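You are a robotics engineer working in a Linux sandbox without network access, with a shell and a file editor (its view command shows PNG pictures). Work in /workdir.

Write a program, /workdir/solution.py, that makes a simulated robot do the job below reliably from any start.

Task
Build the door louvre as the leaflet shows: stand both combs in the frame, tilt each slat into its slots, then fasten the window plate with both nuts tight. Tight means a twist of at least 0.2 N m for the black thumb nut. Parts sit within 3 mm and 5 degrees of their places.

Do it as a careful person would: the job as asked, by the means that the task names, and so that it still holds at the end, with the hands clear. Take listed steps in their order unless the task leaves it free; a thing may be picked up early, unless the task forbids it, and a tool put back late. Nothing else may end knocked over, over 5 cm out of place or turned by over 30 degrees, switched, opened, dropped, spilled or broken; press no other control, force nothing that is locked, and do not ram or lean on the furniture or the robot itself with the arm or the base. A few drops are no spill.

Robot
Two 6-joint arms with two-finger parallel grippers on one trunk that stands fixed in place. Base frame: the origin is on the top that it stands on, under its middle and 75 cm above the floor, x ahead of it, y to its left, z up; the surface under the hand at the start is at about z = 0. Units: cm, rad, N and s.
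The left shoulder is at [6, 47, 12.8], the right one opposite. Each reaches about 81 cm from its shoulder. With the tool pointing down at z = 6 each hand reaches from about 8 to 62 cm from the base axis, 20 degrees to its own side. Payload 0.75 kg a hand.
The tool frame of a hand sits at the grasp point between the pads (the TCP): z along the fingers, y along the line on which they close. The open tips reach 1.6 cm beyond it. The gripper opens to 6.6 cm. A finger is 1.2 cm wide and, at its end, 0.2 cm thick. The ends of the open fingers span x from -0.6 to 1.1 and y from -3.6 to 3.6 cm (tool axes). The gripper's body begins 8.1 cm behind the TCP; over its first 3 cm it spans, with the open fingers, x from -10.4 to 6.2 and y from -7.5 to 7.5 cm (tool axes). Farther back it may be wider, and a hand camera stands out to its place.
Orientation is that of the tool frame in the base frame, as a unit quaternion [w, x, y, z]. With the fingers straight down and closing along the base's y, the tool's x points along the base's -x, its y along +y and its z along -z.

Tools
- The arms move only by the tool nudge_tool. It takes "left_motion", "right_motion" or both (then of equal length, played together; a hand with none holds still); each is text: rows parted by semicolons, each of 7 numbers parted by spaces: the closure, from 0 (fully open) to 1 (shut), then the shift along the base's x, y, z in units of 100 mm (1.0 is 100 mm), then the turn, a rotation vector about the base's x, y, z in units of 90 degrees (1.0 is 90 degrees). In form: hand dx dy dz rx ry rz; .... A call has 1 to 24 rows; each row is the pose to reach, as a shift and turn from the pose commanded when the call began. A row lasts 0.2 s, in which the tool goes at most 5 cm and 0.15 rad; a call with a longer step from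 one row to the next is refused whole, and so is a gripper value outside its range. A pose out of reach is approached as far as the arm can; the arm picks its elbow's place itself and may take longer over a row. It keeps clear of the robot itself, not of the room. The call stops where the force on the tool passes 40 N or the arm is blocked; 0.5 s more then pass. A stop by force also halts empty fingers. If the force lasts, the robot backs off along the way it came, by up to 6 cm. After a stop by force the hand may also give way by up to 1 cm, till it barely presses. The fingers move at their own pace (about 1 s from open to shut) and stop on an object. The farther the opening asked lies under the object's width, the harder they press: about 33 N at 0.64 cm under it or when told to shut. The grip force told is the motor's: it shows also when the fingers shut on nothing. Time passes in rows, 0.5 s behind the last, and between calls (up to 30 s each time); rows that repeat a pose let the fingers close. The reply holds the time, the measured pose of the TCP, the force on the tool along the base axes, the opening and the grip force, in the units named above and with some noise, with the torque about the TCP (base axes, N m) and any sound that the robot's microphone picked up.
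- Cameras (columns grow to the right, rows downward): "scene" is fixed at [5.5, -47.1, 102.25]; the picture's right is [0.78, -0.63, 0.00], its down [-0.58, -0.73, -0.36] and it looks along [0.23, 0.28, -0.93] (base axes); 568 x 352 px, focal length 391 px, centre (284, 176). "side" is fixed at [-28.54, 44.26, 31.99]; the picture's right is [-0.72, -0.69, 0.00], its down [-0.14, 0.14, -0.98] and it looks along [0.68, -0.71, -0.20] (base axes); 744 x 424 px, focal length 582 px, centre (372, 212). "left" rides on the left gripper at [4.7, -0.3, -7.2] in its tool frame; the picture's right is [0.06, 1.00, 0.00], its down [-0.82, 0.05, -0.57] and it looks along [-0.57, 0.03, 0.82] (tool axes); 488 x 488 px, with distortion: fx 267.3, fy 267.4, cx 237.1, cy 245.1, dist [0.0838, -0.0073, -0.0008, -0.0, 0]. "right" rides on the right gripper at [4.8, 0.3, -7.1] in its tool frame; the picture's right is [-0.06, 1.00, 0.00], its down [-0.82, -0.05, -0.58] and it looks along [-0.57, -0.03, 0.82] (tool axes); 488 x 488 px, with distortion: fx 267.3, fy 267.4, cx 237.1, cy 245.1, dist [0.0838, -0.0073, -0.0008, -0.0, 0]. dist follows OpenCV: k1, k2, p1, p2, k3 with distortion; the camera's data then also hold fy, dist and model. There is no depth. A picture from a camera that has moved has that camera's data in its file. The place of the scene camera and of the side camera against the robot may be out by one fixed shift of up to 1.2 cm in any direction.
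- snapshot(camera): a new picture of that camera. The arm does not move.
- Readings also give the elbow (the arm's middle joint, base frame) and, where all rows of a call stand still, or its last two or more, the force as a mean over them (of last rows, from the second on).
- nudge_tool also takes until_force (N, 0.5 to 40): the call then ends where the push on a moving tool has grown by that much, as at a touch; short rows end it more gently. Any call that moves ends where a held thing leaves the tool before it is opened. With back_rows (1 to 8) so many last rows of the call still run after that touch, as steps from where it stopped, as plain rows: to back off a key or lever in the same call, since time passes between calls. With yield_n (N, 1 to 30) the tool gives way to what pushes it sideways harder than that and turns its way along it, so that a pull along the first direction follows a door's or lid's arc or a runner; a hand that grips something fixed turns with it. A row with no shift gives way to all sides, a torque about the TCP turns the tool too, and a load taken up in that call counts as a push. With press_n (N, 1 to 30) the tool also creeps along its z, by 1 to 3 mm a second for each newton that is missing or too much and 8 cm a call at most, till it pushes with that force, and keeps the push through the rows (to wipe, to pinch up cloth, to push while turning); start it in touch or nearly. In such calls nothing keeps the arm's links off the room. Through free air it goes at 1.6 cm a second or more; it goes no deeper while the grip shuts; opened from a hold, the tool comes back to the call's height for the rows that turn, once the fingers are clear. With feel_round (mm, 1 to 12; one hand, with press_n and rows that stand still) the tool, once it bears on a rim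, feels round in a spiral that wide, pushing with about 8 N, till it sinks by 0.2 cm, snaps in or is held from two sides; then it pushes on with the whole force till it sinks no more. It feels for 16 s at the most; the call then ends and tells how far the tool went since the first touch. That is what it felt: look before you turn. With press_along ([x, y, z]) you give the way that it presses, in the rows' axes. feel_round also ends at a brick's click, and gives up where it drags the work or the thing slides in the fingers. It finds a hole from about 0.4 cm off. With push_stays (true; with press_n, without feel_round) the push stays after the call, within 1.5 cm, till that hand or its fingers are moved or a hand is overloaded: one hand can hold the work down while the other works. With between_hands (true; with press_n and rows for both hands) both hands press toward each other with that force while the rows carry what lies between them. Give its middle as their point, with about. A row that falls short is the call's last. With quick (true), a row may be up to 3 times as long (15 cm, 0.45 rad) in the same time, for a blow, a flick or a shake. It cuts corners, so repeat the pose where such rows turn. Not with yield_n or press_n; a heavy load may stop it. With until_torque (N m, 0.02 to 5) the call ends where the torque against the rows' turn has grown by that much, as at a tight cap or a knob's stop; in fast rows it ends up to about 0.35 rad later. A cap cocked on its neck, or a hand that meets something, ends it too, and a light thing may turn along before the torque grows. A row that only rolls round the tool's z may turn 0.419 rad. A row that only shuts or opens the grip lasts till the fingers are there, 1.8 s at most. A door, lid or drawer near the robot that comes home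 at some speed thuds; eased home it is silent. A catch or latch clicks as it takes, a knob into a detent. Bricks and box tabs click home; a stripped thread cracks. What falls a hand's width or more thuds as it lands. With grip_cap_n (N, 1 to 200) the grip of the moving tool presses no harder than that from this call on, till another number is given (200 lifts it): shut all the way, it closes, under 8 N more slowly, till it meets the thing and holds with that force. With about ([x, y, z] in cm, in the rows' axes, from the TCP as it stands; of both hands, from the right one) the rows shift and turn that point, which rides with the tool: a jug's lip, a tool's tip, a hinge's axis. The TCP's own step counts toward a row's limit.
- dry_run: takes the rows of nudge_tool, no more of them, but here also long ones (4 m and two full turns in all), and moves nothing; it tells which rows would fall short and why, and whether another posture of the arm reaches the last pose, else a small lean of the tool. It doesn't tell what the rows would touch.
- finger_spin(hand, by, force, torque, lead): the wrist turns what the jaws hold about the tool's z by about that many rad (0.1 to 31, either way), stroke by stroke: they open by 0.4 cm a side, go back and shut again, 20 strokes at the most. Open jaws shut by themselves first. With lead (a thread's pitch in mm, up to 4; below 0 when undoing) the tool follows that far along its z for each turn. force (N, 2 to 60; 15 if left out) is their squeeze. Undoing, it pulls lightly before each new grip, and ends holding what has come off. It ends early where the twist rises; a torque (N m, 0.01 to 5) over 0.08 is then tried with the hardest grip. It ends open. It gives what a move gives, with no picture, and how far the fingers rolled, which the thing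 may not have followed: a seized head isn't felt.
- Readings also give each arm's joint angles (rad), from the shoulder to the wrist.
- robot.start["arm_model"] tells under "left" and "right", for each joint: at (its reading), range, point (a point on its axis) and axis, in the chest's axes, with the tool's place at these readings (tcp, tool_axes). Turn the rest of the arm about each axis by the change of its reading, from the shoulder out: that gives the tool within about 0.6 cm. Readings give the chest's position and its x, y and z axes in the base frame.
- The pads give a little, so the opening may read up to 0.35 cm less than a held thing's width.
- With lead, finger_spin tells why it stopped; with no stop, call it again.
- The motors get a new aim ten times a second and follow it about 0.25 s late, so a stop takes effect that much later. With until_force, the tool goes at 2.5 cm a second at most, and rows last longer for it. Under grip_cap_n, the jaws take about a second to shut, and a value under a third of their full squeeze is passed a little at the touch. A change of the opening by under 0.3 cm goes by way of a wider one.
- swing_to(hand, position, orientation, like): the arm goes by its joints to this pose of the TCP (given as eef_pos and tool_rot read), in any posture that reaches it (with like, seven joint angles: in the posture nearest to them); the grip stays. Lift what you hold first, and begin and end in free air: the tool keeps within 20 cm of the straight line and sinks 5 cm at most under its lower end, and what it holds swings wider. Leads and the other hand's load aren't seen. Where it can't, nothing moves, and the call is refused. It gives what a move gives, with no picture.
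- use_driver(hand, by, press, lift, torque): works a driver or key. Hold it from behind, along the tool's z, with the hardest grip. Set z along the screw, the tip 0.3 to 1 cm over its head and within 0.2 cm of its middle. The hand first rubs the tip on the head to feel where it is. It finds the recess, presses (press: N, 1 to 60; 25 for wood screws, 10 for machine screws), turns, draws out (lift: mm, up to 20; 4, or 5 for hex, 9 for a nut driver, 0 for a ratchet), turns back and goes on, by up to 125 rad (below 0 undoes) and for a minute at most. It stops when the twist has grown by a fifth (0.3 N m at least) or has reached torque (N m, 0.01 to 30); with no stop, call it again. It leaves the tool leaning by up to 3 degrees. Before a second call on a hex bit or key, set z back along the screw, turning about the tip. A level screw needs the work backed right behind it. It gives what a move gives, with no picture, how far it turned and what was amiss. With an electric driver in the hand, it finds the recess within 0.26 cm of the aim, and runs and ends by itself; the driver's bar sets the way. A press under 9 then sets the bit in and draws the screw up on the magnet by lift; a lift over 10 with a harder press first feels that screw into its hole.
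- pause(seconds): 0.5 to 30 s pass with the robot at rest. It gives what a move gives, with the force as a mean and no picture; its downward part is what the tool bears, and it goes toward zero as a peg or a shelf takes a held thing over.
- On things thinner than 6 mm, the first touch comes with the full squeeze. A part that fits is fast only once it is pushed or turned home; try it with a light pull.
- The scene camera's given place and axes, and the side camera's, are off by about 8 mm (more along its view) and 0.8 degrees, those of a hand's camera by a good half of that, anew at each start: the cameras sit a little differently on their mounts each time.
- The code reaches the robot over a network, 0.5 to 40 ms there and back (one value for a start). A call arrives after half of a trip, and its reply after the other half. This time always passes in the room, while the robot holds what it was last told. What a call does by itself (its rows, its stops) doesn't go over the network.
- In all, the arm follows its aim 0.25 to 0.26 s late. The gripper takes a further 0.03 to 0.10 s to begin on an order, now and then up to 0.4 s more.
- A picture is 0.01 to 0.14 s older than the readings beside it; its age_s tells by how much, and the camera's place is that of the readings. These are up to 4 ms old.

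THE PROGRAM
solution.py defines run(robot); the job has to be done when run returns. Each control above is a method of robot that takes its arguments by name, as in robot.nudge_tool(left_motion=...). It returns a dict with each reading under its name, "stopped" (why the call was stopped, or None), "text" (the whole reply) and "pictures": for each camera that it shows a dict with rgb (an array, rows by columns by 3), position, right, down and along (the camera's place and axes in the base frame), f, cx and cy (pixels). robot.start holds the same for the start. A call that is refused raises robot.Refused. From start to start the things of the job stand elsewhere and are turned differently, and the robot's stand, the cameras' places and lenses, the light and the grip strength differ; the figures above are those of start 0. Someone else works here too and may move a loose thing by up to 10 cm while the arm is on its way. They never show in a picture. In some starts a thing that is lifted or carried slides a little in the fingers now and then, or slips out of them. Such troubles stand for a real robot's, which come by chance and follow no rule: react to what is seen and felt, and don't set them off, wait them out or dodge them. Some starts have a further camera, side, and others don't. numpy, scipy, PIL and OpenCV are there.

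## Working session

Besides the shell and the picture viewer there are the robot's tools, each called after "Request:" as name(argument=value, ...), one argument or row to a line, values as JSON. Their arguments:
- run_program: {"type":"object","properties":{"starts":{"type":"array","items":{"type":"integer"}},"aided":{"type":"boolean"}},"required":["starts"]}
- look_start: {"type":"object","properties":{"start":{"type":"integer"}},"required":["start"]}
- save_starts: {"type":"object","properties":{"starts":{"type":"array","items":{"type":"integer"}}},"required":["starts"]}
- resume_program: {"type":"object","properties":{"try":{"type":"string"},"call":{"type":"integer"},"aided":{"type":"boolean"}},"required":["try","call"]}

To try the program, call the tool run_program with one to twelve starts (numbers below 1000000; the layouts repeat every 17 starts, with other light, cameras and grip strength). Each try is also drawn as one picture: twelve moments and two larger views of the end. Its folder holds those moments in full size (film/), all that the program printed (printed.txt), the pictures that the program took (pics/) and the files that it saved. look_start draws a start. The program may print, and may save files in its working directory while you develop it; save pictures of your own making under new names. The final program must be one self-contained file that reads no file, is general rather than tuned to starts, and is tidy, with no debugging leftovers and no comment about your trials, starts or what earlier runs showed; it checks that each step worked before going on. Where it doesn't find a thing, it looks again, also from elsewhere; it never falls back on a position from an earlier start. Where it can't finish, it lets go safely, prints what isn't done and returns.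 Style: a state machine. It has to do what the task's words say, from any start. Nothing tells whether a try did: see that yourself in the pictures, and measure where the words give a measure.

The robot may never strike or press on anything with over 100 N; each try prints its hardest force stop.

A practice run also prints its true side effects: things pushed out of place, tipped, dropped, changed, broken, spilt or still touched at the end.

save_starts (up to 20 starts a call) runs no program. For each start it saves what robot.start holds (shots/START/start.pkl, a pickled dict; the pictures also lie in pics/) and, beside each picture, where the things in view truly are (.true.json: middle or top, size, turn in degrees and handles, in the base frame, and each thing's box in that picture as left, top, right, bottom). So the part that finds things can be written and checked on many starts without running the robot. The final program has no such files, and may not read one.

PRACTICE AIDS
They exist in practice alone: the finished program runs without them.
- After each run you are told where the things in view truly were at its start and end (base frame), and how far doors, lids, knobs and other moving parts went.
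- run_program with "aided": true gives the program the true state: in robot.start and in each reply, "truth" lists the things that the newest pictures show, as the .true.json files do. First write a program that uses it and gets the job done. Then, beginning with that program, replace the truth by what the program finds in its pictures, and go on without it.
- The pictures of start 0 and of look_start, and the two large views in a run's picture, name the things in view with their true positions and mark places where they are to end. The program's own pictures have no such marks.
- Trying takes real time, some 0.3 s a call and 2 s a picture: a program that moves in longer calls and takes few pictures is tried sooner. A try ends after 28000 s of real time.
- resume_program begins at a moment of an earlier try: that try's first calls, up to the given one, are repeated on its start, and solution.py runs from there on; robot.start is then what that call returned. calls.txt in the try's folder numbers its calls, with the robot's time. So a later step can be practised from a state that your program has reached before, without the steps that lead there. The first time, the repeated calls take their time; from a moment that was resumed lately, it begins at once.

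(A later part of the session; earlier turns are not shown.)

View /workdir/v/a.png

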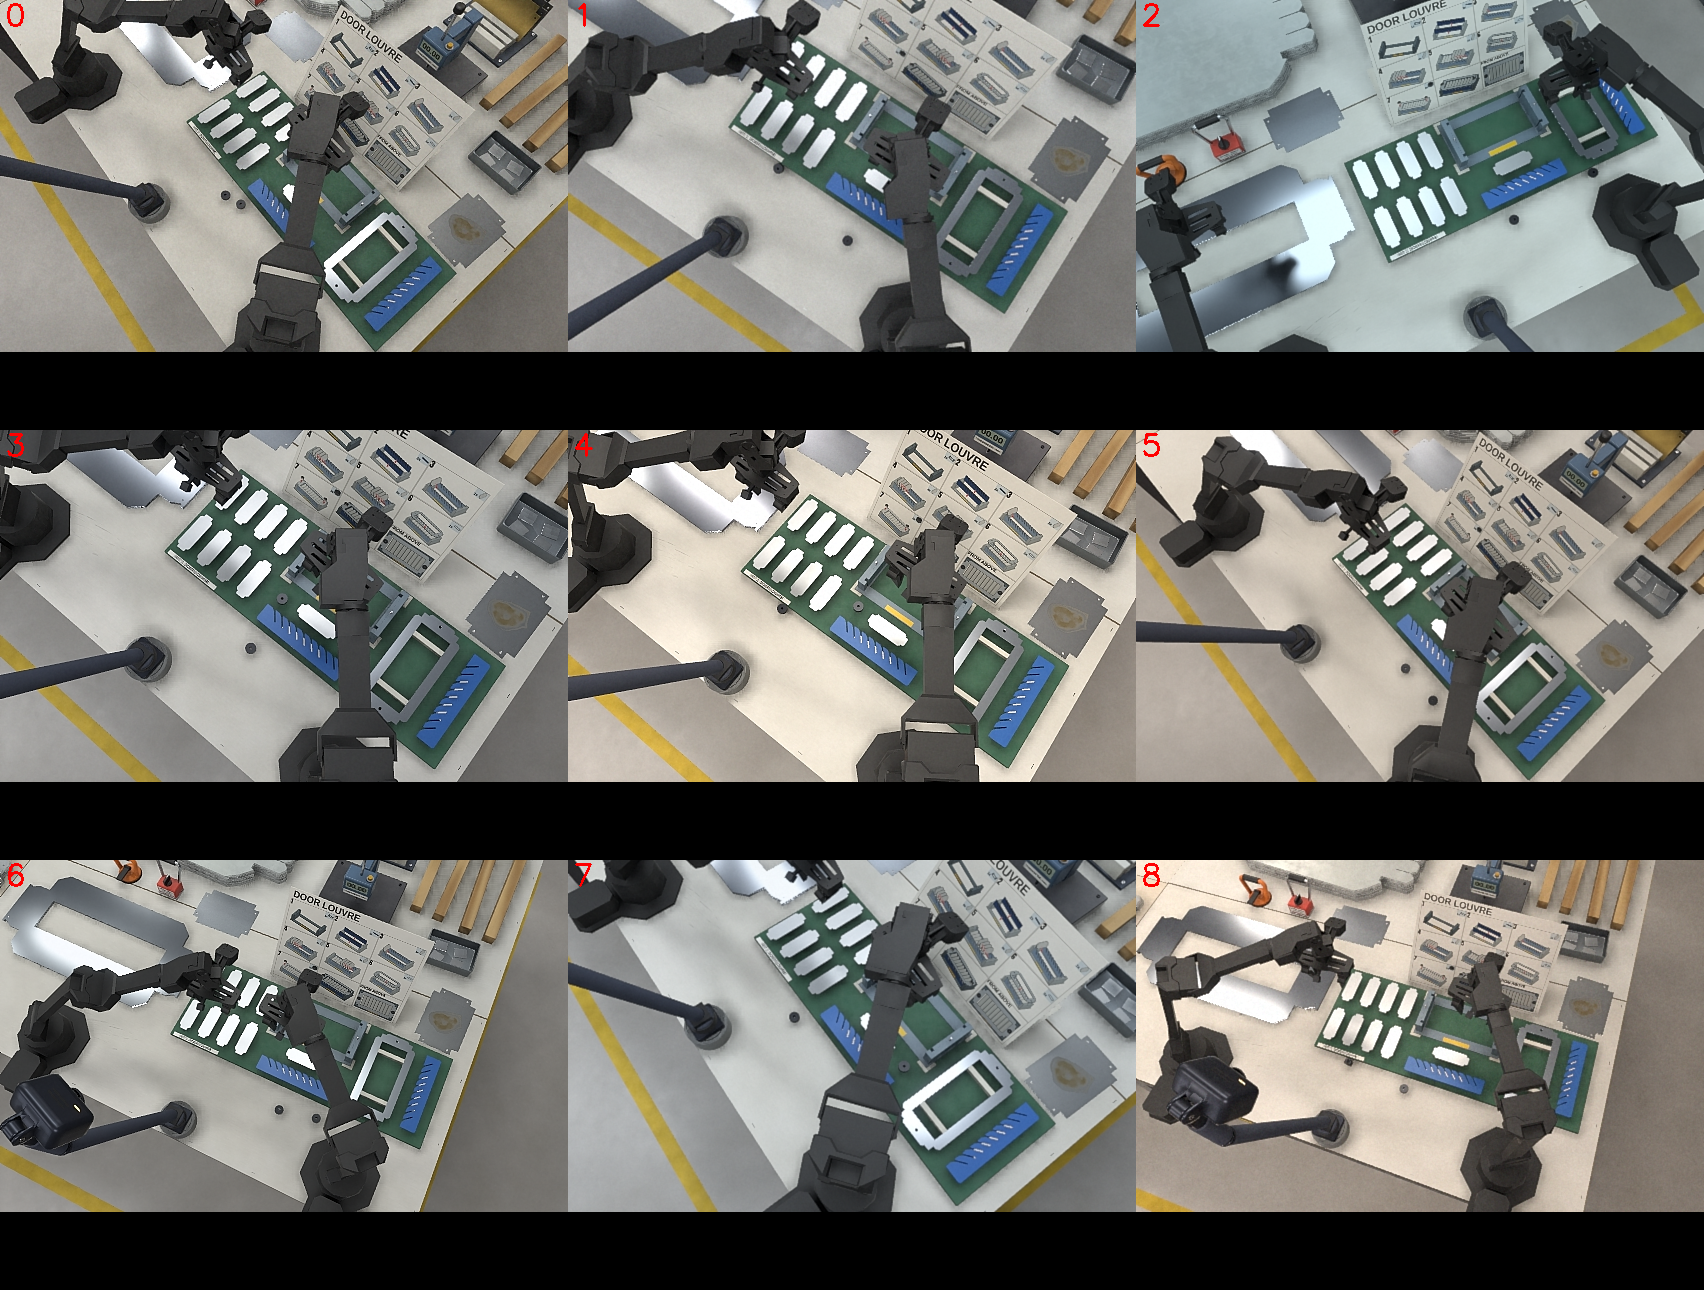

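View /workdir/v/b.png

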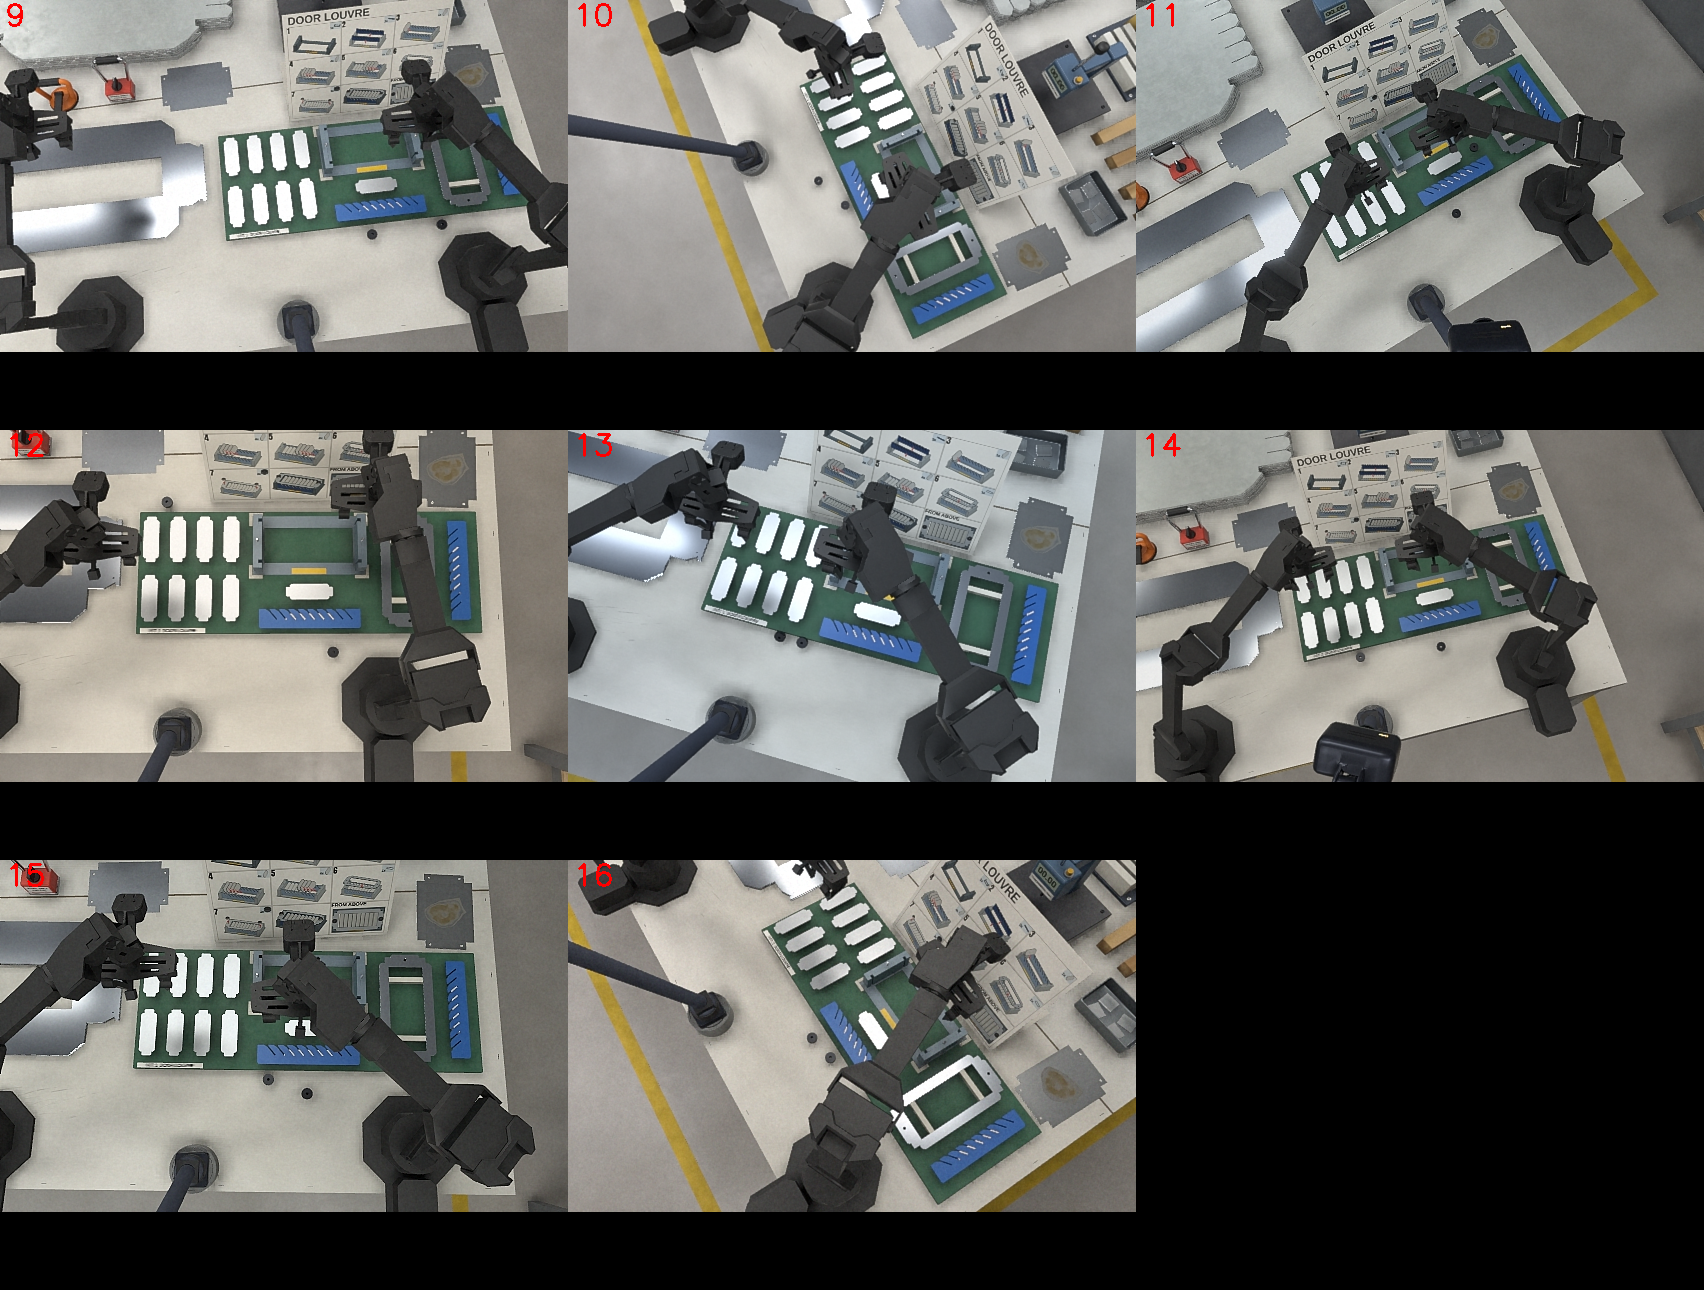

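```bash
cd /workdir; grep -E "==|nut|frame|board" overview.txt | cut -c1-120; grep -E "slat|comb|plate" overview.txt | sort | uniq -c; grep -E "^    (left|right|scene)" overview.txt | cut -c1-30,55- | sort | uniq -c | sort -rn | head -5
```

```text
==  0 ['scene', 'right', 'left', 'side'] [34.59, 6.75, 23.31] [34.05, -24.24, 26.45] [-0.0, 0.0, 12.8] [6.0, 47.0, 0.0] 
       black thumb nut [17.2, -10.4, 0.8] [2.6, 2.6, 1.5] 161.0 0 [0.0, 1.5]
       black thumb nut [18.9, -15.1, 0.8] [2.6, 2.6, 1.5] -77.0 0 [0.0, 1.5]
       louvre frame [42.4, -24.5, 4.3] [26.2, 14.0, 6.1] -90.0 0 [1.2, 7.3]
       green kitting board [36.2, -24.5, 1.4] [80.0, 29.0, 2.7] -90.0 0 [0.0, 2.7]
==  1 ['scene', 'right', 'left', 'side'] [35.1, 4.15, 23.36] [33.13, -25.41, 23.57] [0.01, 0.01, 12.81] [6.0, 47.0, 0.0]
       black thumb nut [20.4, -0.9, 1.0] [2.6, 2.6, 1.5] 56.0 22 [-0.4, 2.3]
       black thumb nut [15.3, -24.5, 0.8] [2.6, 2.6, 1.5] -23.0 0 [0.0, 1.5]
       louvre frame [42.4, -24.5, 4.3] [26.2, 14.0, 6.1] -90.0 0 [1.2, 7.3]
       green kitting board [36.2, -24.5, 1.4] [80.0, 29.0, 2.7] -90.0 0 [0.0, 2.7]
==  2 ['scene', 'right', 'left', 'side'] [39.53, 47.12, 23.11] [35.93, -34.96, 23.66] [0.01, 0.01, 12.81] [6.0, 47.0, 0.
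       black thumb nut [20.2, -42.9, 0.8] [2.6, 2.6, 1.5] -169.0 0 [0.0, 1.5]
       black thumb nut [18.0, -18.0, 0.8] [2.6, 2.6, 1.5] -65.0 0 [0.0, 1.5]
==  3 ['scene', 'right', 'left', 'side'] [34.56, 6.98, 23.4] [34.36, -23.81, 23.62] [-0.01, -0.0, 12.78] [6.0, 47.0, 0.0
       black thumb nut [16.8, -16.3, 0.8] [2.6, 2.6, 1.5] -49.0 0 [0.0, 1.5]
       black thumb nut [30.3, -14.7, 2.0] [2.6, 2.6, 1.5] 68.0 0 [1.2, 2.7]
       louvre frame [42.4, -24.5, 4.3] [26.2, 14.0, 6.1] -90.0 0 [1.2, 7.3]
       green kitting board [36.2, -24.5, 1.4] [80.0, 29.0, 2.7] -90.0 0 [0.0, 2.7]
==  4 ['scene', 'right', 'left', 'side'] [33.8, 10.05, 25.5] [35.62, -26.32, 23.65] [0.01, -0.0, 12.8] [6.0, 47.0, 0.0] 
       black thumb nut [20.3, 0.1, 0.8] [2.6, 2.6, 1.5] -83.0 0 [0.0, 1.5]
       black thumb nut [31.9, -15.1, 2.0] [2.6, 2.6, 1.5] 167.0 0 [1.2, 2.7]
       louvre frame [42.4, -24.5, 4.3] [26.2, 14.0, 6.1] -90.0 0 [1.2, 7.3]
       green kitting board [36.2, -24.5, 1.4] [80.0, 29.0, 2.7] -90.0 0 [0.0, 2.7]
==  5 ['scene', 'right', 'left', 'side'] [28.66, 2.32, 23.34] [28.8, -30.38, 31.01] [0.03, 0.0, 12.81] [6.0, 47.0, 0.0] 
       black thumb nut [17.0, -23.6, 0.8] [2.6, 2.6, 1.5] -37.0 0 [0.0, 1.5]
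       black thumb nut [16.9, -34.7, 0.8] [2.6, 2.6, 1.5] 91.0 0 [0.0, 1.5]
       louvre frame [42.4, -24.5, 4.3] [26.2, 14.0, 6.1] -90.0 0 [1.2, 7.3]
       green kitting board [36.2, -24.5, 1.4] [80.0, 29.0, 2.7] -90.0 0 [0.0, 2.7]
==  6 ['scene', 'right', 'left', 'side'] [28.8, 0.42, 23.46] [28.38, -21.22, 28.97] [-0.0, -0.0, 12.81] [6.0, 47.0, 0.0]
       black thumb nut [14.9, -24.3, 0.8] [2.6, 2.6, 1.5] 153.0 0 [0.0, 1.5]
       black thumb nut [17.2, -34.9, 0.8] [2.6, 2.6, 1.5] -26.0 0 [0.0, 1.5]
       green kitting board [36.2, -24.5, 1.4] [80.0, 29.0, 2.7] -90.0 0 [0.0, 2.7]
       louvre frame [42.4, -24.5, 4.3] [26.2, 14.0, 6.1] -90.0 0 [1.2, 7.3]
==  7 ['scene', 'right', 'left', 'side'] [34.95, 4.07, 23.6] [33.13, -25.49, 26.18] [-0.0, 0.01, 12.81] [6.0, 47.0, 0.0]
       black thumb nut [17.9, -9.2, 0.8] [2.6, 2.6, 1.5] -99.0 0 [0.0, 1.5]
       black thumb nut [31.2, -34.5, 2.0] [2.6, 2.6, 1.5] -90.0 0 [1.2, 2.7]
       louvre frame [42.4, -24.5, 4.3] [26.2, 14.0, 6.1] -90.0 0 [1.2, 7.3]
       green kitting board [36.2, -24.5, 1.4] [80.0, 29.0, 2.7] -90.0 0 [0.0, 2.7]
==  8 ['scene', 'right', 'left', 'side'] [33.45, 11.18, 23.42] [35.74, -28.95, 23.65] [-0.0, 0.01, 12.8] [6.0, 47.0, 0.0
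       black thumb nut [20.2, 3.4, 1.3] [2.6, 2.6, 1.5] -95.0 90 [-0.6, 3.1]
       black thumb nut [17.9, -14.8, 0.8] [2.6, 2.6, 1.5] -140.0 0 [0.0, 1.5]
       louvre frame [42.4, -24.5, 4.3] [26.2, 14.0, 6.1] -90.0 0 [1.2, 7.3]
       green kitting board [36.2, -24.5, 1.4] [80.0, 29.0, 2.7] -90.0 0 [0.0, 2.7]
==  9 ['scene', 'right', 'left', 'side'] [39.63, 46.93, 28.68] [32.25, -26.7, 29.46] [-0.02, 0.01, 12.79] [6.0, 47.0, 0.
       black thumb nut [19.3, -39.7, 0.8] [2.6, 2.6, 1.5] 124.0 0 [0.0, 1.5]
       black thumb nut [18.9, -21.5, 0.8] [2.6, 2.6, 1.5] -104.0 0 [0.0, 1.5]
       louvre frame [42.4, -24.5, 4.3] [26.2, 14.0, 6.1] -90.0 0 [1.2, 7.3]
==  10 ['scene', 'right', 'left', 'side'] [28.69, 2.28, 23.39] [29.03, -30.18, 34.7] [-0.01, 0.0, 12.79] [6.0, 47.0, 0.0
       black thumb nut [19.7, -23.7, 0.8] [2.6, 2.6, 1.5] -137.0 0 [0.0, 1.5]
       black thumb nut [15.5, -14.0, 0.8] [2.6, 2.6, 1.5] -94.0 0 [0.0, 1.5]
       louvre frame [42.4, -24.5, 4.3] [26.2, 14.0, 6.1] -90.0 0 [1.2, 7.3]
       green kitting board [36.2, -24.5, 1.4] [80.0, 29.0, 2.7] -90.0 0 [0.0, 2.7]
==  11 ['scene', 'right', 'left', 'side'] [28.77, 0.8, 23.33] [28.6, -20.81, 28.25] [-0.0, 0.01, 12.79] [6.0, 47.0, 0.0]
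       black thumb nut [17.0, -19.9, 0.8] [2.6, 2.6, 1.5] 52.0 0 [0.0, 1.5]
       black thumb nut [31.2, -34.5, 2.0] [2.6, 2.6, 1.5] -90.0 0 [1.2, 2.7]
       green kitting board [36.2, -24.5, 1.4] [80.0, 29.0, 2.7] -90.0 0 [0.0, 2.7]
       louvre frame [42.4, -24.5, 4.3] [26.2, 14.0, 6.1] -90.0 0 [1.2, 7.3]
==  12 ['scene', 'right', 'left', 'side'] [34.42, 7.79, 23.37] [43.07, -39.3, 23.6] [-0.02, -0.0, 12.8] [6.0, 47.0, 0.0]
       black thumb nut [53.1, 4.1, 0.8] [2.6, 2.6, 1.5] 7.0 0 [0.0, 1.5]
       black thumb nut [17.4, -34.9, 0.8] [2.6, 2.6, 1.5] -103.0 0 [0.0, 1.5]
       louvre frame [42.4, -29.5, 4.3] [26.2, 14.0, 6.1] -90.0 0 [1.2, 7.3]
       green kitting board [36.2, -29.5, 1.4] [80.0, 29.0, 2.7] -90.0 0 [0.0, 2.7]
==  13 ['scene', 'right', 'left', 'side'] [34.47, 7.45, 23.35] [29.49, -19.57, 30.0] [-0.01, 0.01, 12.79] [6.0, 47.0, 0.
       black thumb nut [20.7, -4.4, 1.2] [2.6, 2.6, 1.5] -68.0 50 [-0.7, 3.0]
       black thumb nut [20.6, -9.7, 1.0] [2.6, 2.6, 1.5] 57.0 27 [-0.4, 2.5]
       louvre frame [42.4, -24.5, 4.3] [26.2, 14.0, 6.1] -90.0 0 [1.2, 7.3]
       green kitting board [36.2, -24.5, 1.4] [80.0, 29.0, 2.7] -90.0 0 [0.0, 2.7]
==  14 ['scene', 'right', 'left', 'side'] [34.61, 6.76, 23.35] [27.32, -22.53, 33.15] [0.01, 0.0, 12.8] [6.0, 47.0, 0.0]
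       black thumb nut [19.2, -0.1, 0.8] [2.6, 2.6, 1.5] 60.0 0 [0.0, 1.5]
       black thumb nut [16.8, -22.7, 0.8] [2.6, 2.6, 1.5] 9.0 0 [0.0, 1.5]
       louvre frame [42.4, -24.5, 4.3] [26.2, 14.0, 6.1] -90.0 0 [1.2, 7.3]
       green kitting board [36.2, -24.5, 1.4] [80.0, 29.0, 2.7] -90.0 0 [0.0, 2.7]
==  15 ['scene', 'right', 'left', 'side'] [34.71, 6.37, 23.32] [27.98, -21.67, 29.0] [-0.0, 0.0, 12.81] [6.0, 47.0, 0.0]
       black thumb nut [19.5, -15.5, 0.8] [2.6, 2.6, 1.5] 130.0 0 [0.0, 1.5]
       black thumb nut [16.4, -24.3, 0.8] [2.6, 2.6, 1.5] -32.0 0 [0.0, 1.5]
       green kitting board [36.2, -24.5, 1.4] [80.0, 29.0, 2.7] -90.0 0 [0.0, 2.7]
       louvre frame [42.4, -24.5, 4.3] [26.2, 14.0, 6.1] -90.0 0 [1.2, 7.3]
==  16 ['scene', 'right', 'left', 'side'] [34.99, 4.64, 23.34] [39.82, -30.99, 23.56] [-0.01, -0.01, 12.8] [6.0, 47.0, 0
       black thumb nut [17.9, -17.6, 0.8] [2.6, 2.6, 1.5] 91.0 0 [0.0, 1.5]
       black thumb nut [19.1, -24.2, 0.8] [2.6, 2.6, 1.5] 50.0 0 [0.0, 1.5]
       louvre frame [42.4, -24.5, 4.3] [26.2, 14.0, 6.1] -90.0 0 [1.2, 7.3]
       green kitting board [36.2, -24.5, 1.4] [80.0, 29.0, 2.7] -90.0 0 [0.0, 2.7]
     16        comb plate [25.0, -24.5, 2.9] [23.1, 4.4, 0.3] -90.0 0 [2.7, 3.0]
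      1        comb plate [25.0, -29.5, 2.9] [23.1, 4.4, 0.3] -90.0 0 [2.7, 3.0]
     16        comb plate [36.2, -59.0, 2.9] [23.1, 4.4, 0.3] 0.0 0 [2.7, 3.0]
      1        comb plate [36.2, -64.0, 2.9] [23.1, 4.4, 0.3] 0.0 0 [2.7, 3.0]
     16        louvre slat [29.8, -0.3, 2.8] [3.6, 10.7, 0.2] -90.0 0 [2.7, 2.9]
      1        louvre slat [29.8, -11.5, 2.8] [3.6, 10.7, 0.2] -90.0 0 [2.7, 2.9]
      1        louvre slat [29.8, -5.3, 2.8] [3.6, 10.7, 0.2] -90.0 0 [2.7, 2.9]
     16        louvre slat [29.8, -6.5, 2.8] [3.6, 10.7, 0.2] -90.0 0 [2.7, 2.9]
      1        louvre slat [29.8, 0.9, 2.8] [3.6, 10.7, 0.2] -90.0 0 [2.7, 2.9]
     16        louvre slat [29.8, 12.1, 2.8] [3.6, 10.7, 0.2] -90.0 0 [2.7, 2.9]
     16        louvre slat [29.8, 5.9, 2.8] [3.6, 10.7, 0.2] -90.0 0 [2.7, 2.9]
      1        louvre slat [29.8, 7.1, 2.8] [3.6, 10.7, 0.2] -90.0 0 [2.7, 2.9]
     16        louvre slat [31.2, -24.5, 2.8] [3.6, 10.7, 0.2] 0.0 0 [2.7, 2.9]
      1        louvre slat [31.2, -29.5, 2.8] [3.6, 10.7, 0.2] 0.0 0 [2.7, 2.9]
     16        louvre slat [43.6, -0.3, 2.8] [3.6, 10.7, 0.2] -90.0 0 [2.7, 2.9]
      1        louvre slat [43.6, -11.5, 2.8] [3.6, 10.7, 0.2] -90.0 0 [2.7, 2.9]
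      1        louvre slat [43.6, -5.3, 2.8] [3.6, 10.7, 0.2] -90.0 0 [2.7, 2.9]
     16        louvre slat [43.6, -6.5, 2.8] [3.6, 10.7, 0.2] -90.0 0 [2.7, 2.9]
      1        louvre slat [43.6, 0.9, 2.8] [3.6, 10.7, 0.2] -90.0 0 [2.7, 2.9]
     16        louvre slat [43.6, 12.1, 2.8] [3.6, 10.7, 0.2] -90.0 0 [2.7, 2.9]
     16        louvre slat [43.6, 5.9, 2.8] [3.6, 10.7, 0.2] -90.0 0 [2.7, 2.9]
      1        louvre slat [43.6, 7.1, 2.8] [3.6, 10.7, 0.2] -90.0 0 [2.7, 2.9]
     16        small window plate [36.2, -47.3, 2.8] [26.2, 12.4, 0.2] 0.0 0 [2.7, 2.9]
      1        small window plate [36.2, -52.3, 2.8] [26.2, 12.4, 0.2] 0.0 0 [2.7, 2.9]
      1        steel window plate [41.0, 53.0, 0.8] [33.0, 66.4, 0.1] 0.0 0 [0.7, 0.8]
      2        steel window plate [41.0, 53.0, 0.9] [33.0, 66.4, 0.1] 0.0 0 [0.8, 1.0]
      2     right (488, 488, 3) [ 28.5 0.0838 -0.0073 -0.0008 -0.      0.    ] radial
      1     scene (352, 568, 3) [-20.5one None
      1     scene (352, 568, 3) [-17.9one None
      1     scene (352, 568, 3) [ 19.0one None
      1     scene (352, 568, 3) [ 19. one None
```

Request:
look_start(
  start=2,
)

```text
clock: 0.0
left_eef_pos: [39.53, 47.12, 23.11]
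left_tool_rot: [-0.01, 0.0, 1.0, 0.0]
left_force: [0.1, -0.2, -1.1]
left_ft_torque: [0.02, -0.02, 0.03]
left_gripper_width: 6.59
left_grasp_force: 0.0
left_joint angles: [-0.003, -0.068, 0.0, 1.641, 0.0, 1.588, -0.005]
left_elbow: [9.91, 46.99, 43.1]
right_eef_pos: [35.93, -34.96, 23.66]
right_tool_rot: [-0.009, -0.003, 1.0, -0.004]
right_force: [0.4, 0.1, 0.0]
right_ft_torque: [0.0, 0.03, 0.02]
right_gripper_width: 6.59
right_grasp_force: 0.0
right_joint angles: [0.384, -0.11, 0.0, 1.669, -0.002, 1.602, 0.379]
right_elbow: [8.41, -46.0, 43.3]
chest position: [0.01, 0.01, 12.81]
chest axes: [[1.0, 0.0, 0.0], [0.0, 1.0, 0.0], [0.0, 0.0, 1.0]]
pictures: runs/002_start2/pics/000_scene.png, runs/002_start2/pics/000_right.png, runs/002_start2/pics/000_left.png, runs/002_start2/pics/000_side.png
```

```bash
cd /workdir; python3 -c "
import pickle,json,cv2,numpy as np
ims=[]
for s in [2,9,12,16,13,8]:
    d=pickle.load(open(f'shots/{s}/start.pkl','rb'))
    im=d['pictures']['side']['rgb'][:,:,::-1].copy()
    cv2.putText(im,str(s),(5,25),0,1,(0,0,255),2)
    ims.append(im)
cv2.imwrite('v/a.png',np.vstack([np.hstack(ims[i*2:i*2+2]) for i in range(3)]))
ims=[]
for s in [2,9,12,16,13,8,1,3,4]:
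    d=pickle.load(open(f'shots/{s}/start.pkl','rb'))
    im=d['pictures']['right']['rgb'][::-1,::-1,::-1].copy()
    cv2.putText(im,str(s),(5,25),0,1,(0,0,255),2)
    ims.append(im)
cv2.imwrite('v/b.png',np.vstack([np.hstack(ims[i*3:i*3+3]) for i in range(3)]))
"; grep -E "^    (left|right)" overview.txt | awk '{$5="";$6="";$7="";print}' | sed 's/.*\] 2/2/' | sort | uniq -c
```

```text
     18 267.3 [ 0.0838 -0.0073 -0.0008 -0. 0. ] radial
     16 left (488, 488, 3)    267.3 [ 0.0838 -0.0073 -0.0008 -0. 0. ] radial
```

View /workdir/v/a.png

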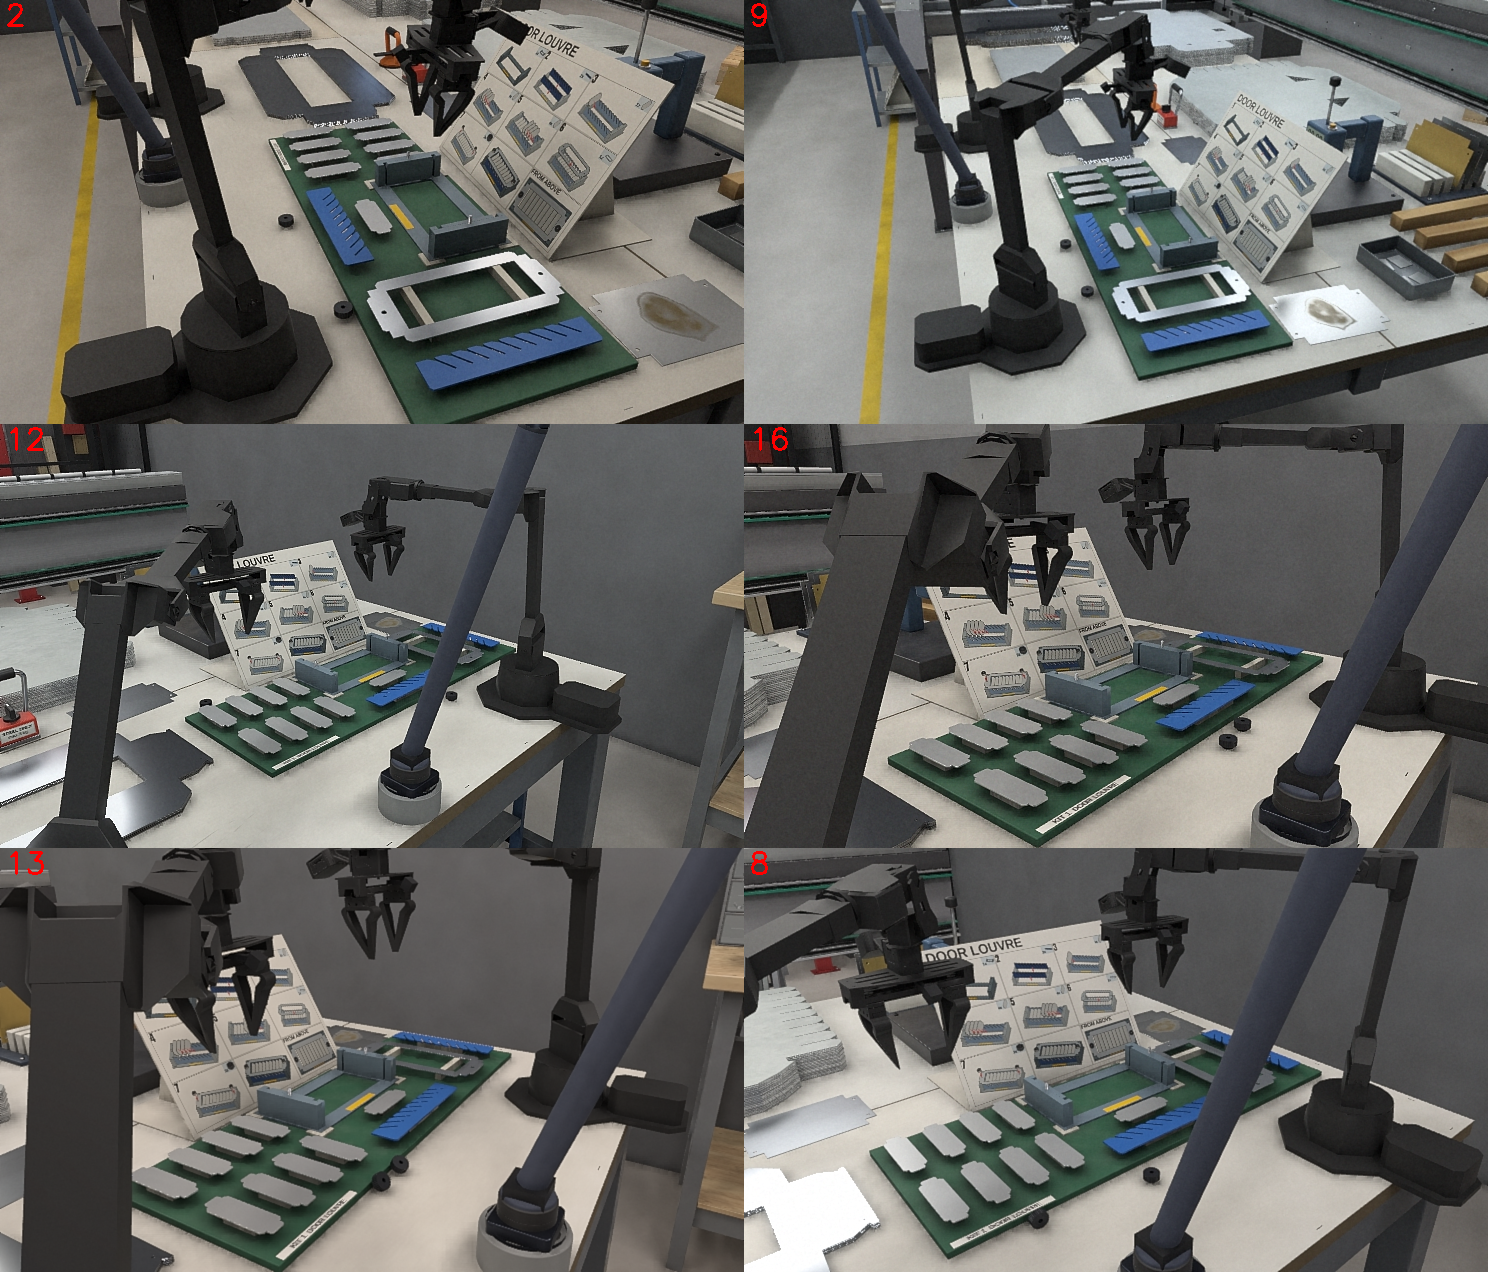

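View /workdir/v/b.png

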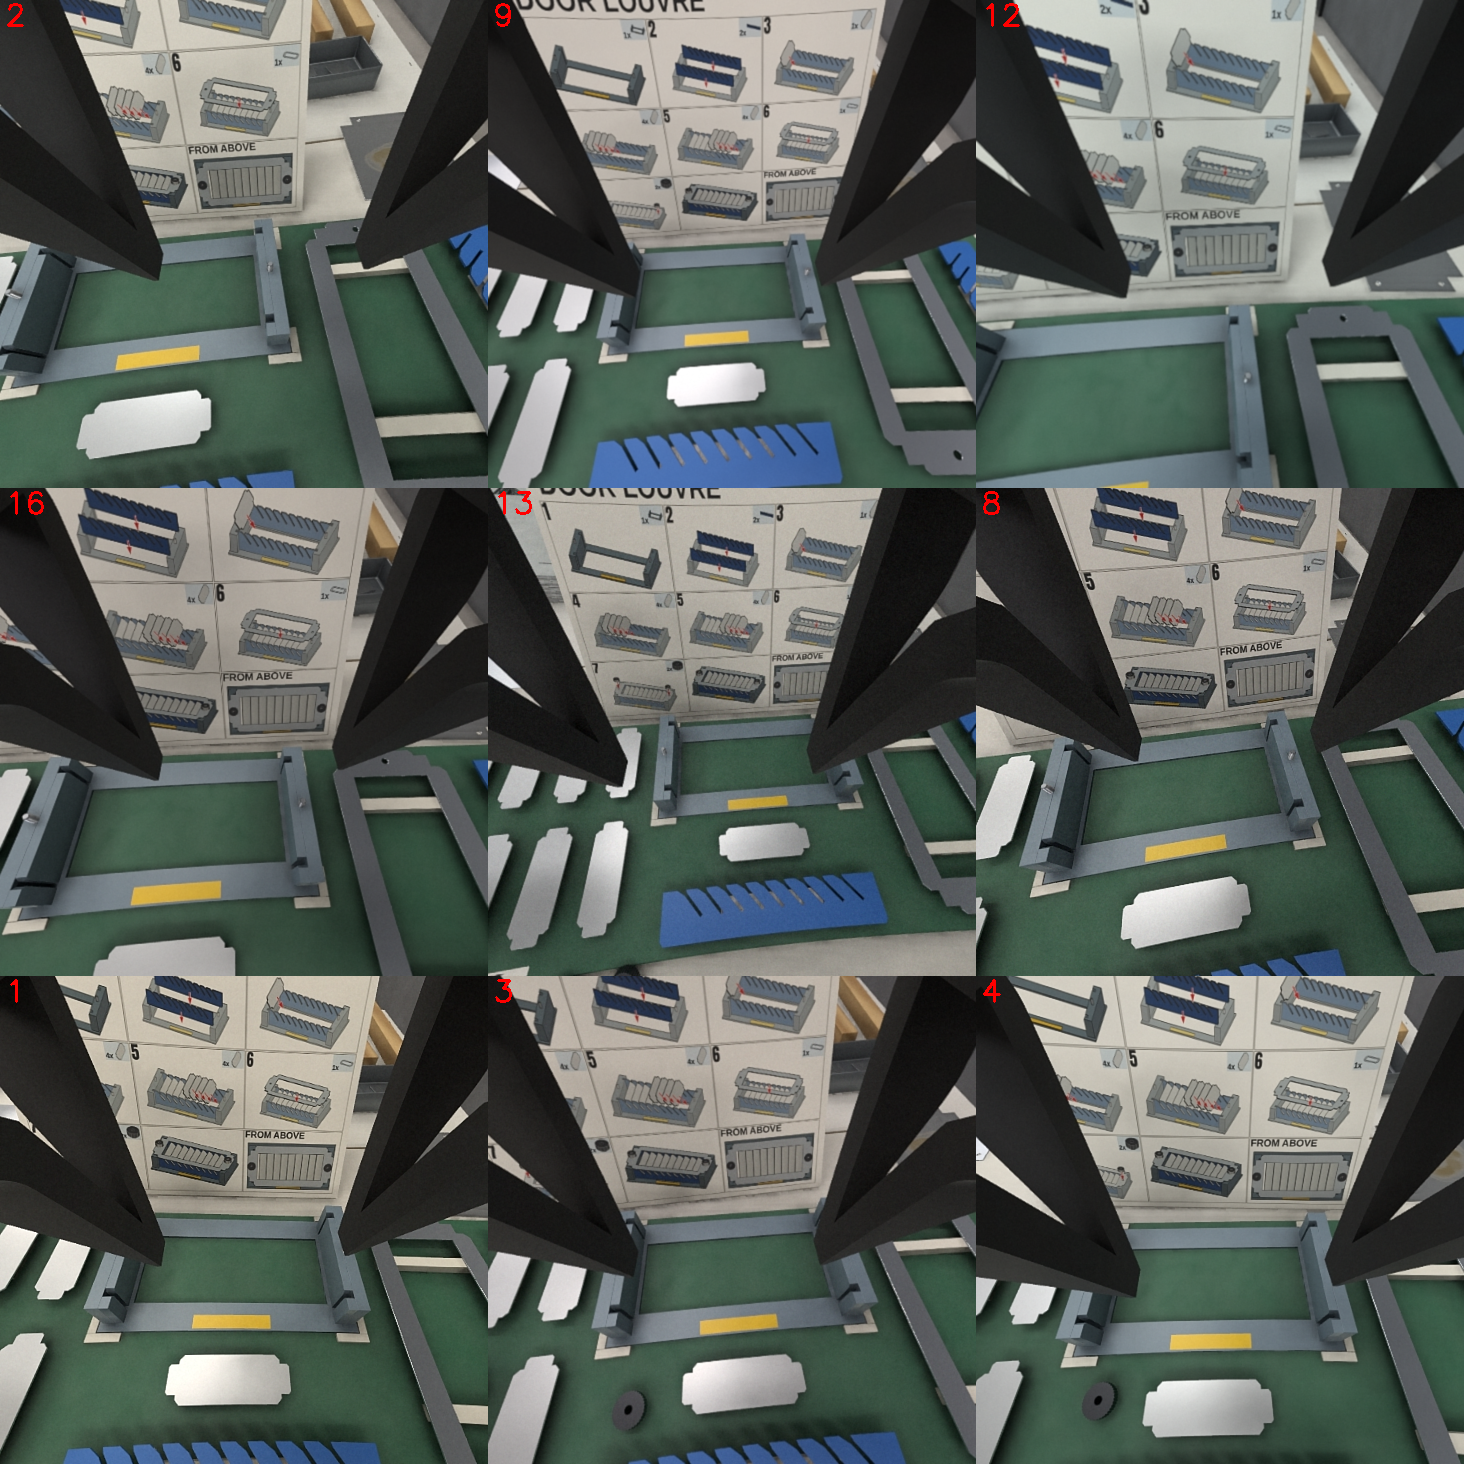

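View /workdir/runs/002_start2/pics/000_scene.png

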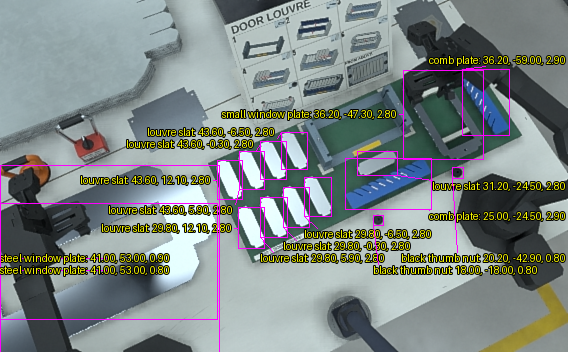

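```bash
ls /workdir /workdir/runs
```

```text
/workdir:
overview.txt
pics
runs
shots
start0
v

/workdir/runs:
002_start2
```

```bash
cd /workdir; mkdir -p dev; cat > dev/base0.py <<'EOF'
import numpy as np, pickle, time
from scipy.spatial.transform import Rotation as Rot
def quat(q): return Rot.from_quat([q[1],q[2],q[3],q[0]]).as_matrix()
def rv(v): return Rot.from_rotvec(v).as_matrix()
def Rx(d): return rv([np.radians(d),0,0])
def Ry(d): return rv([0,np.radians(d),0])
def Rz(d): return rv([0,0,np.radians(d)])
DOWN=np.diag([-1.,1,-1])
LOG=[]
class Arm:
    def __init__(s,robot,side):
        s.robot=robot; s.side=side; s.r=robot.start
        s.p=np.array(s.r[side+'_eef_pos']); s.R=quat(s.r[side+'_tool_rot']); s.g=0.
    def rows(s,way,step=3.,ang=.12):
        out=[];p,R=s.p,s.R
        for (p1,R1,g) in way:
            w=Rot.from_matrix(R1@R.T).as_rotvec()
            n=max(1,int(np.ceil(max(np.linalg.norm(p1-p)/step,np.linalg.norm(w)/ang))))
            for i in range(1,n+1): out.append((p+(p1-p)*i/n,rv(w*i/n)@R,g))
            p,R=p1,R1
        return out
    def play(s,rows,**kw):
        for i in range(0,len(rows),24):
            ch=rows[i:i+24]
            txt=';'.join(' '.join('%.5f'%x for x in [g,*((p-s.p)/10),*(Rot.from_matrix(R@s.R.T).as_rotvec()/(np.pi/2))]) for p,R,g in ch)
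            t=time.time()
            s.r=s.robot.nudge_tool(**{s.side+'_motion':txt},**kw)
            s.p,s.R,s.g=ch[-1]
            m=np.array(s.r[s.side+'_eef_pos']); M=quat(s.r[s.side+'_tool_rot'])
            print(s.side,'t',s.r['clock'],'cmd',np.round(s.p,2),'err',np.round(m-s.p,2),np.round(np.degrees(Rot.from_matrix(M@s.R.T).as_rotvec()),1),'F',s.r[s.side+'_force'],'w',s.r[s.side+'_gripper_width'],s.r['stopped'],list(s.r.get('pictures',{})),'%.1fs'%(time.time()-t))
            if s.r['stopped']:
                print(s.r['text'])
                s.p,s.R=m,M
                break
        return s.r
    def go(s,p,R=None,g=None,step=3.,ang=.12,hold=0,**kw):
        R=s.R if R is None else R; g=s.g if g is None else g
        rows=s.rows([(np.array(p,float),R,g)],step,ang)
        return s.play(rows+[rows[-1]]*hold,**kw)
def snap(robot,cam,tag):
    r=robot.snapshot(camera=cam)
    d=dict(r); d['tag']=tag; d['cam']=cam
    pickle.dump(d,open('snap_%03d_%s.pkl'%(len(LOG),tag),'wb')); LOG.append(tag)
    return r
EOF
cat dev/base0.py > solution.py; cat >> solution.py <<'EOF'
def run(robot):
    R=Arm(robot,'right'); L=Arm(robot,'left')
    r=L.go([34,25,25],DOWN)
    print(r['text']); print(r.keys())
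    # leaflet
    for y in (-14,-24.5,-35):
        for x,z in ((50,22),(47,13)):
            R.go([x,y,z],Ry(-22)@DOWN); r=snap(robot,'right','leaf')
    print(r['text']); print(r.keys())
    # frame from above (camera straight down)
    R.go([36,-24.5,18],DOWN)
    for tag,p,Rr in [('frame',[36,-24.5,14],Ry(15)@DOWN),('frameL',[42,-13,10],Ry(15)@DOWN),('frameR',[42,-36,10],Ry(15)@DOWN),
       ('wallL',[42,-21,9],Rz(90)@DOWN),('up',[42,-24.5,14],Rz(90)@DOWN),('up',[42,-24.5,14],DOWN),('wallR',[42,-28,9],Rz(-90)@DOWN),('up',[42,-24.5,14],Rz(-90)@DOWN),
       ('comb',[30,-24.5,9],Ry(25)@DOWN),('combL',[29,-19,6],Ry(25)@DOWN),('combR',[29,-30,6],Ry(25)@DOWN),('up',[30,-35,15],DOWN),
       ('plate',[42,-47.3,14],Ry(25)@DOWN),('plateF',[49,-47.3,7],Ry(25)@DOWN),('plateN',[31,-47.3,7],Ry(25)@DOWN),('comb2',[40,-59,12],Ry(25)@DOWN)]:
        R.go(p,Rr)
        if tag!='up': snap(robot,'right',tag)
    snap(robot,'scene','scene'); snap(robot,'side','side')
EOF
```

```text
(no output)
```

Request:
run_program(
  starts=[0],
  aided=true,
)

```text
start 0: the program ran to its end; ended at 44 s after 44 calls; force stops 0; side effects: none; picture: runs/003_start0/film.png
truly, at the start (base frame, cm): comb plate middle [25.0, -24.5, 2.9], turned -90.0 degrees; comb plate middle [36.2, -59.0, 2.9], turned 0.0 degrees; louvre slat middle [43.6, -6.5, 2.8], turned -90.0 degrees; louvre slat middle [29.8, -6.5, 2.8], turned -90.0 degrees; louvre slat middle [43.6, -0.3, 2.8], turned -90.0 degrees; louvre slat middle [29.8, -0.3, 2.8], turned -90.0 degrees; louvre slat middle [43.6, 5.9, 2.8], turned -90.0 degrees; louvre slat middle [29.8, 5.9, 2.8], turned -90.0 degrees; louvre slat middle [43.6, 12.1, 2.8], turned -90.0 degrees; louvre slat middle [29.8, 12.1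, 2.8], turned -90.0 degrees; louvre slat middle [31.2, -24.5, 2.8], turned 0.0 degrees; small window plate middle [36.2, -47.3, 2.8], turned 0.0 degrees; black thumb nut middle [17.2, -10.4, 0.8], turned 161.0 degrees; black thumb nut middle [18.9, -15.1, 0.8], turned -77.0 degrees; louvre frame middle [42.4, -24.5, 4.3], turned -90.0 degrees; green kitting board middle [36.2, -24.5, 1.4], turned -90.0 degrees
truly, at the end (base frame, cm): comb plate middle [25.0, -24.5, 2.9], turned -90.0 degrees; comb plate middle [36.2, -59.0, 2.9], turned 0.0 degrees; louvre slat middle [43.6, -6.5, 2.8], turned -90.0 degrees; louvre slat middle [29.8, -6.5, 2.8], turned -90.0 degrees; louvre slat middle [43.6, -0.3, 2.8], turned -90.0 degrees; louvre slat middle [29.8, -0.3, 2.8], turned -90.0 degrees; louvre slat middle [43.6, 5.9, 2.8], turned -90.0 degrees; louvre slat middle [29.8, 5.9, 2.8], turned -90.0 degrees; louvre slat middle [43.6, 12.1, 2.8], turned -90.0 degrees; louvre slat middle [29.8, 12.1, 2.8], turned -90.0 degrees; louvre slat middle [31.2, -24.5, 2.8], turned 0.0 degrees; small window plate middle [36.2, -47.3, 2.8], turned 0.0 degrees; black thumb nut middle [17.2, -10.4, 0.8], turned 161.0 degrees; black thumb nut middle [18.9, -15.1, 0.8], turned -77.0 degrees; aluminium cover plate middle [62.0, -58.5, 0.1], turned -2.0 degrees; louvre frame middle [42.4, -24.5, 4.3], turned -90.0 degrees
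] w 6.6 None [] 1.2s
right t 6.8 cmd [ 50.  -24.5  22. ] err [-0.18 -0.06 -1.4 ] [-0.6  1.3  0. ] F [0.0, 1.2, -1.9] w 6.6 None [] 1.3s
right t 8.2 cmd [ 47.  -24.5  13. ] err [-0.11 -0.22 -0.66] [-0.3  0.9  0.3] F [3.6, 1.0, 0.3] w 6.6 None [] 1.4s
right t 9.7 cmd [ 50. -35.  22.] err [-0.22  0.03 -1.24] [-0.   1.4  0.1] F [0.6, 0.0, -1.1] w 6.6 None [] 1.4s
right t 11.1 cmd [ 47. -35.  13.] err [-0.06 -0.16 -0.36] [0.2 0.8 0.3] F [2.6, 0.2, -0.4] w 6.6 None [] 1.4s
taken
dict_keys(['stopped', 'text', 'taken', 'truth', 'pictures'])
right t 12.8 cmd [ 36.  -24.5  18. ] err [-0.17 -0.31  0.01] [-0.2 -0.3  0.2] F [-3.3, -1.6, -0.6] w 6.6 None [] 1.5s
right t 13.9 cmd [ 36.  -24.5  14. ] err [-0.41 -0.13  0.11] [-0.3 -0.4 -0.4] F [-2.9, -0.5, -1.3] w 6.6 None [] 1.0s
right t 15.5 cmd [ 42. -13.  10.] err [-0.27 -0.44 -0.18] [-0.3  0.1  0. ] F [-2.8, -1.7, -1.1] w 6.6 None [] 1.5s
right t 17.6 cmd [ 42. -36.  10.] err [-0.13  0.03 -0.38] [ 0.2  0.6 -0.5] F [3.2, 1.4, 0.2] w 6.6 None [] 1.9s
right t 21.0 cmd [ 42. -21.   9.] err [-0.34 -0.45 -0.05] [ 0.1  1.7 -0.5] F [-2.3, -1.9, 1.1] w 6.6 None [] 3.0s
right t 22.1 cmd [ 42.  -24.5  14. ] err [-0.42 -0.1  -1.07] [-0.4  2.7 -0.2] F [-0.2, 0.2, -2.4] w 6.6 None [] 1.1s
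right t 25.5 cmd [ 42.  -24.5  14. ] err [-0.08 -0.15 -0.57] [-0.3  0.7  0.1] F [1.9, 1.1, -0.1] w 6.6 None [] 2.8s
right t 28.8 cmd [ 42. -28.   9.] err [-0.17  0.04 -0.03] [-1.5  0.5  0.6] F [1.9, 0.6, -0.9] w 6.6 None [] 4.3s
right t 29.9 cmd [ 42.  -24.5  14. ] err [-0.27 -0.28 -0.1 ] [-1.5  0.5  0.2] F [-2.4, -1.6, -1.1] w 6.6 None [] 1.2s
right t 33.3 cmd [ 30.  -24.5   9. ] err [ 0.12 -0.14  0.4 ] [ 0.4 -0.8 -1. ] F [-0.2, -0.1, 0.8] w 6.6 None [] 2.9s
right t 34.4 cmd [ 29. -19.   6.] err [-0.29 -0.56  0.2 ] [-0.  -0.2 -0.2] F [-2.1, -2.2, -0.9] w 6.6 None [] 1.2s
right t 35.8 cmd [ 29. -30.   6.] err [-0.22  0.02 -0.05] [ 0.   0.3 -0.5] F [2.5, 1.3, -0.7] w 6.6 None [] 1.0s
right t 37.1 cmd [ 30. -35.  15.] err [-0.12  0.17  0.17] [0.6 0.5 0.2] F [2.4, 0.8, 1.1] w 6.6 None [] 1.4s
right t 38.9 cmd [ 42.  -47.3  14. ] err [-0.45  0.08  0.04] [ 0.6  0.1 -0.8] F [-3.2, -0.6, -0.8] w 6.6 None [] 1.5s
right t 40.2 cmd [ 49.  -47.3   7. ] err [-0.57 -0.06  0.08] [ 0.6  0.4 -0.8] F [-3.1, 0.5, -0.1] w 6.6 None [] 1.1s
right t 42.0 cmd [ 31.  -47.3   7. ] err [-0.13  0.18  0.18] [ 0.7  0.3 -0.7] F [2.3, -0.4, -0.2] w 6.6 None [] 1.4s
right t 43.7 cmd [ 40. -59.  12.] err [-0.4   0.23  0.04] [ 0.9 -0.  -0.7] F [-2.8, 0.4, -0.1] w 6.6 None [] 1.4s
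```

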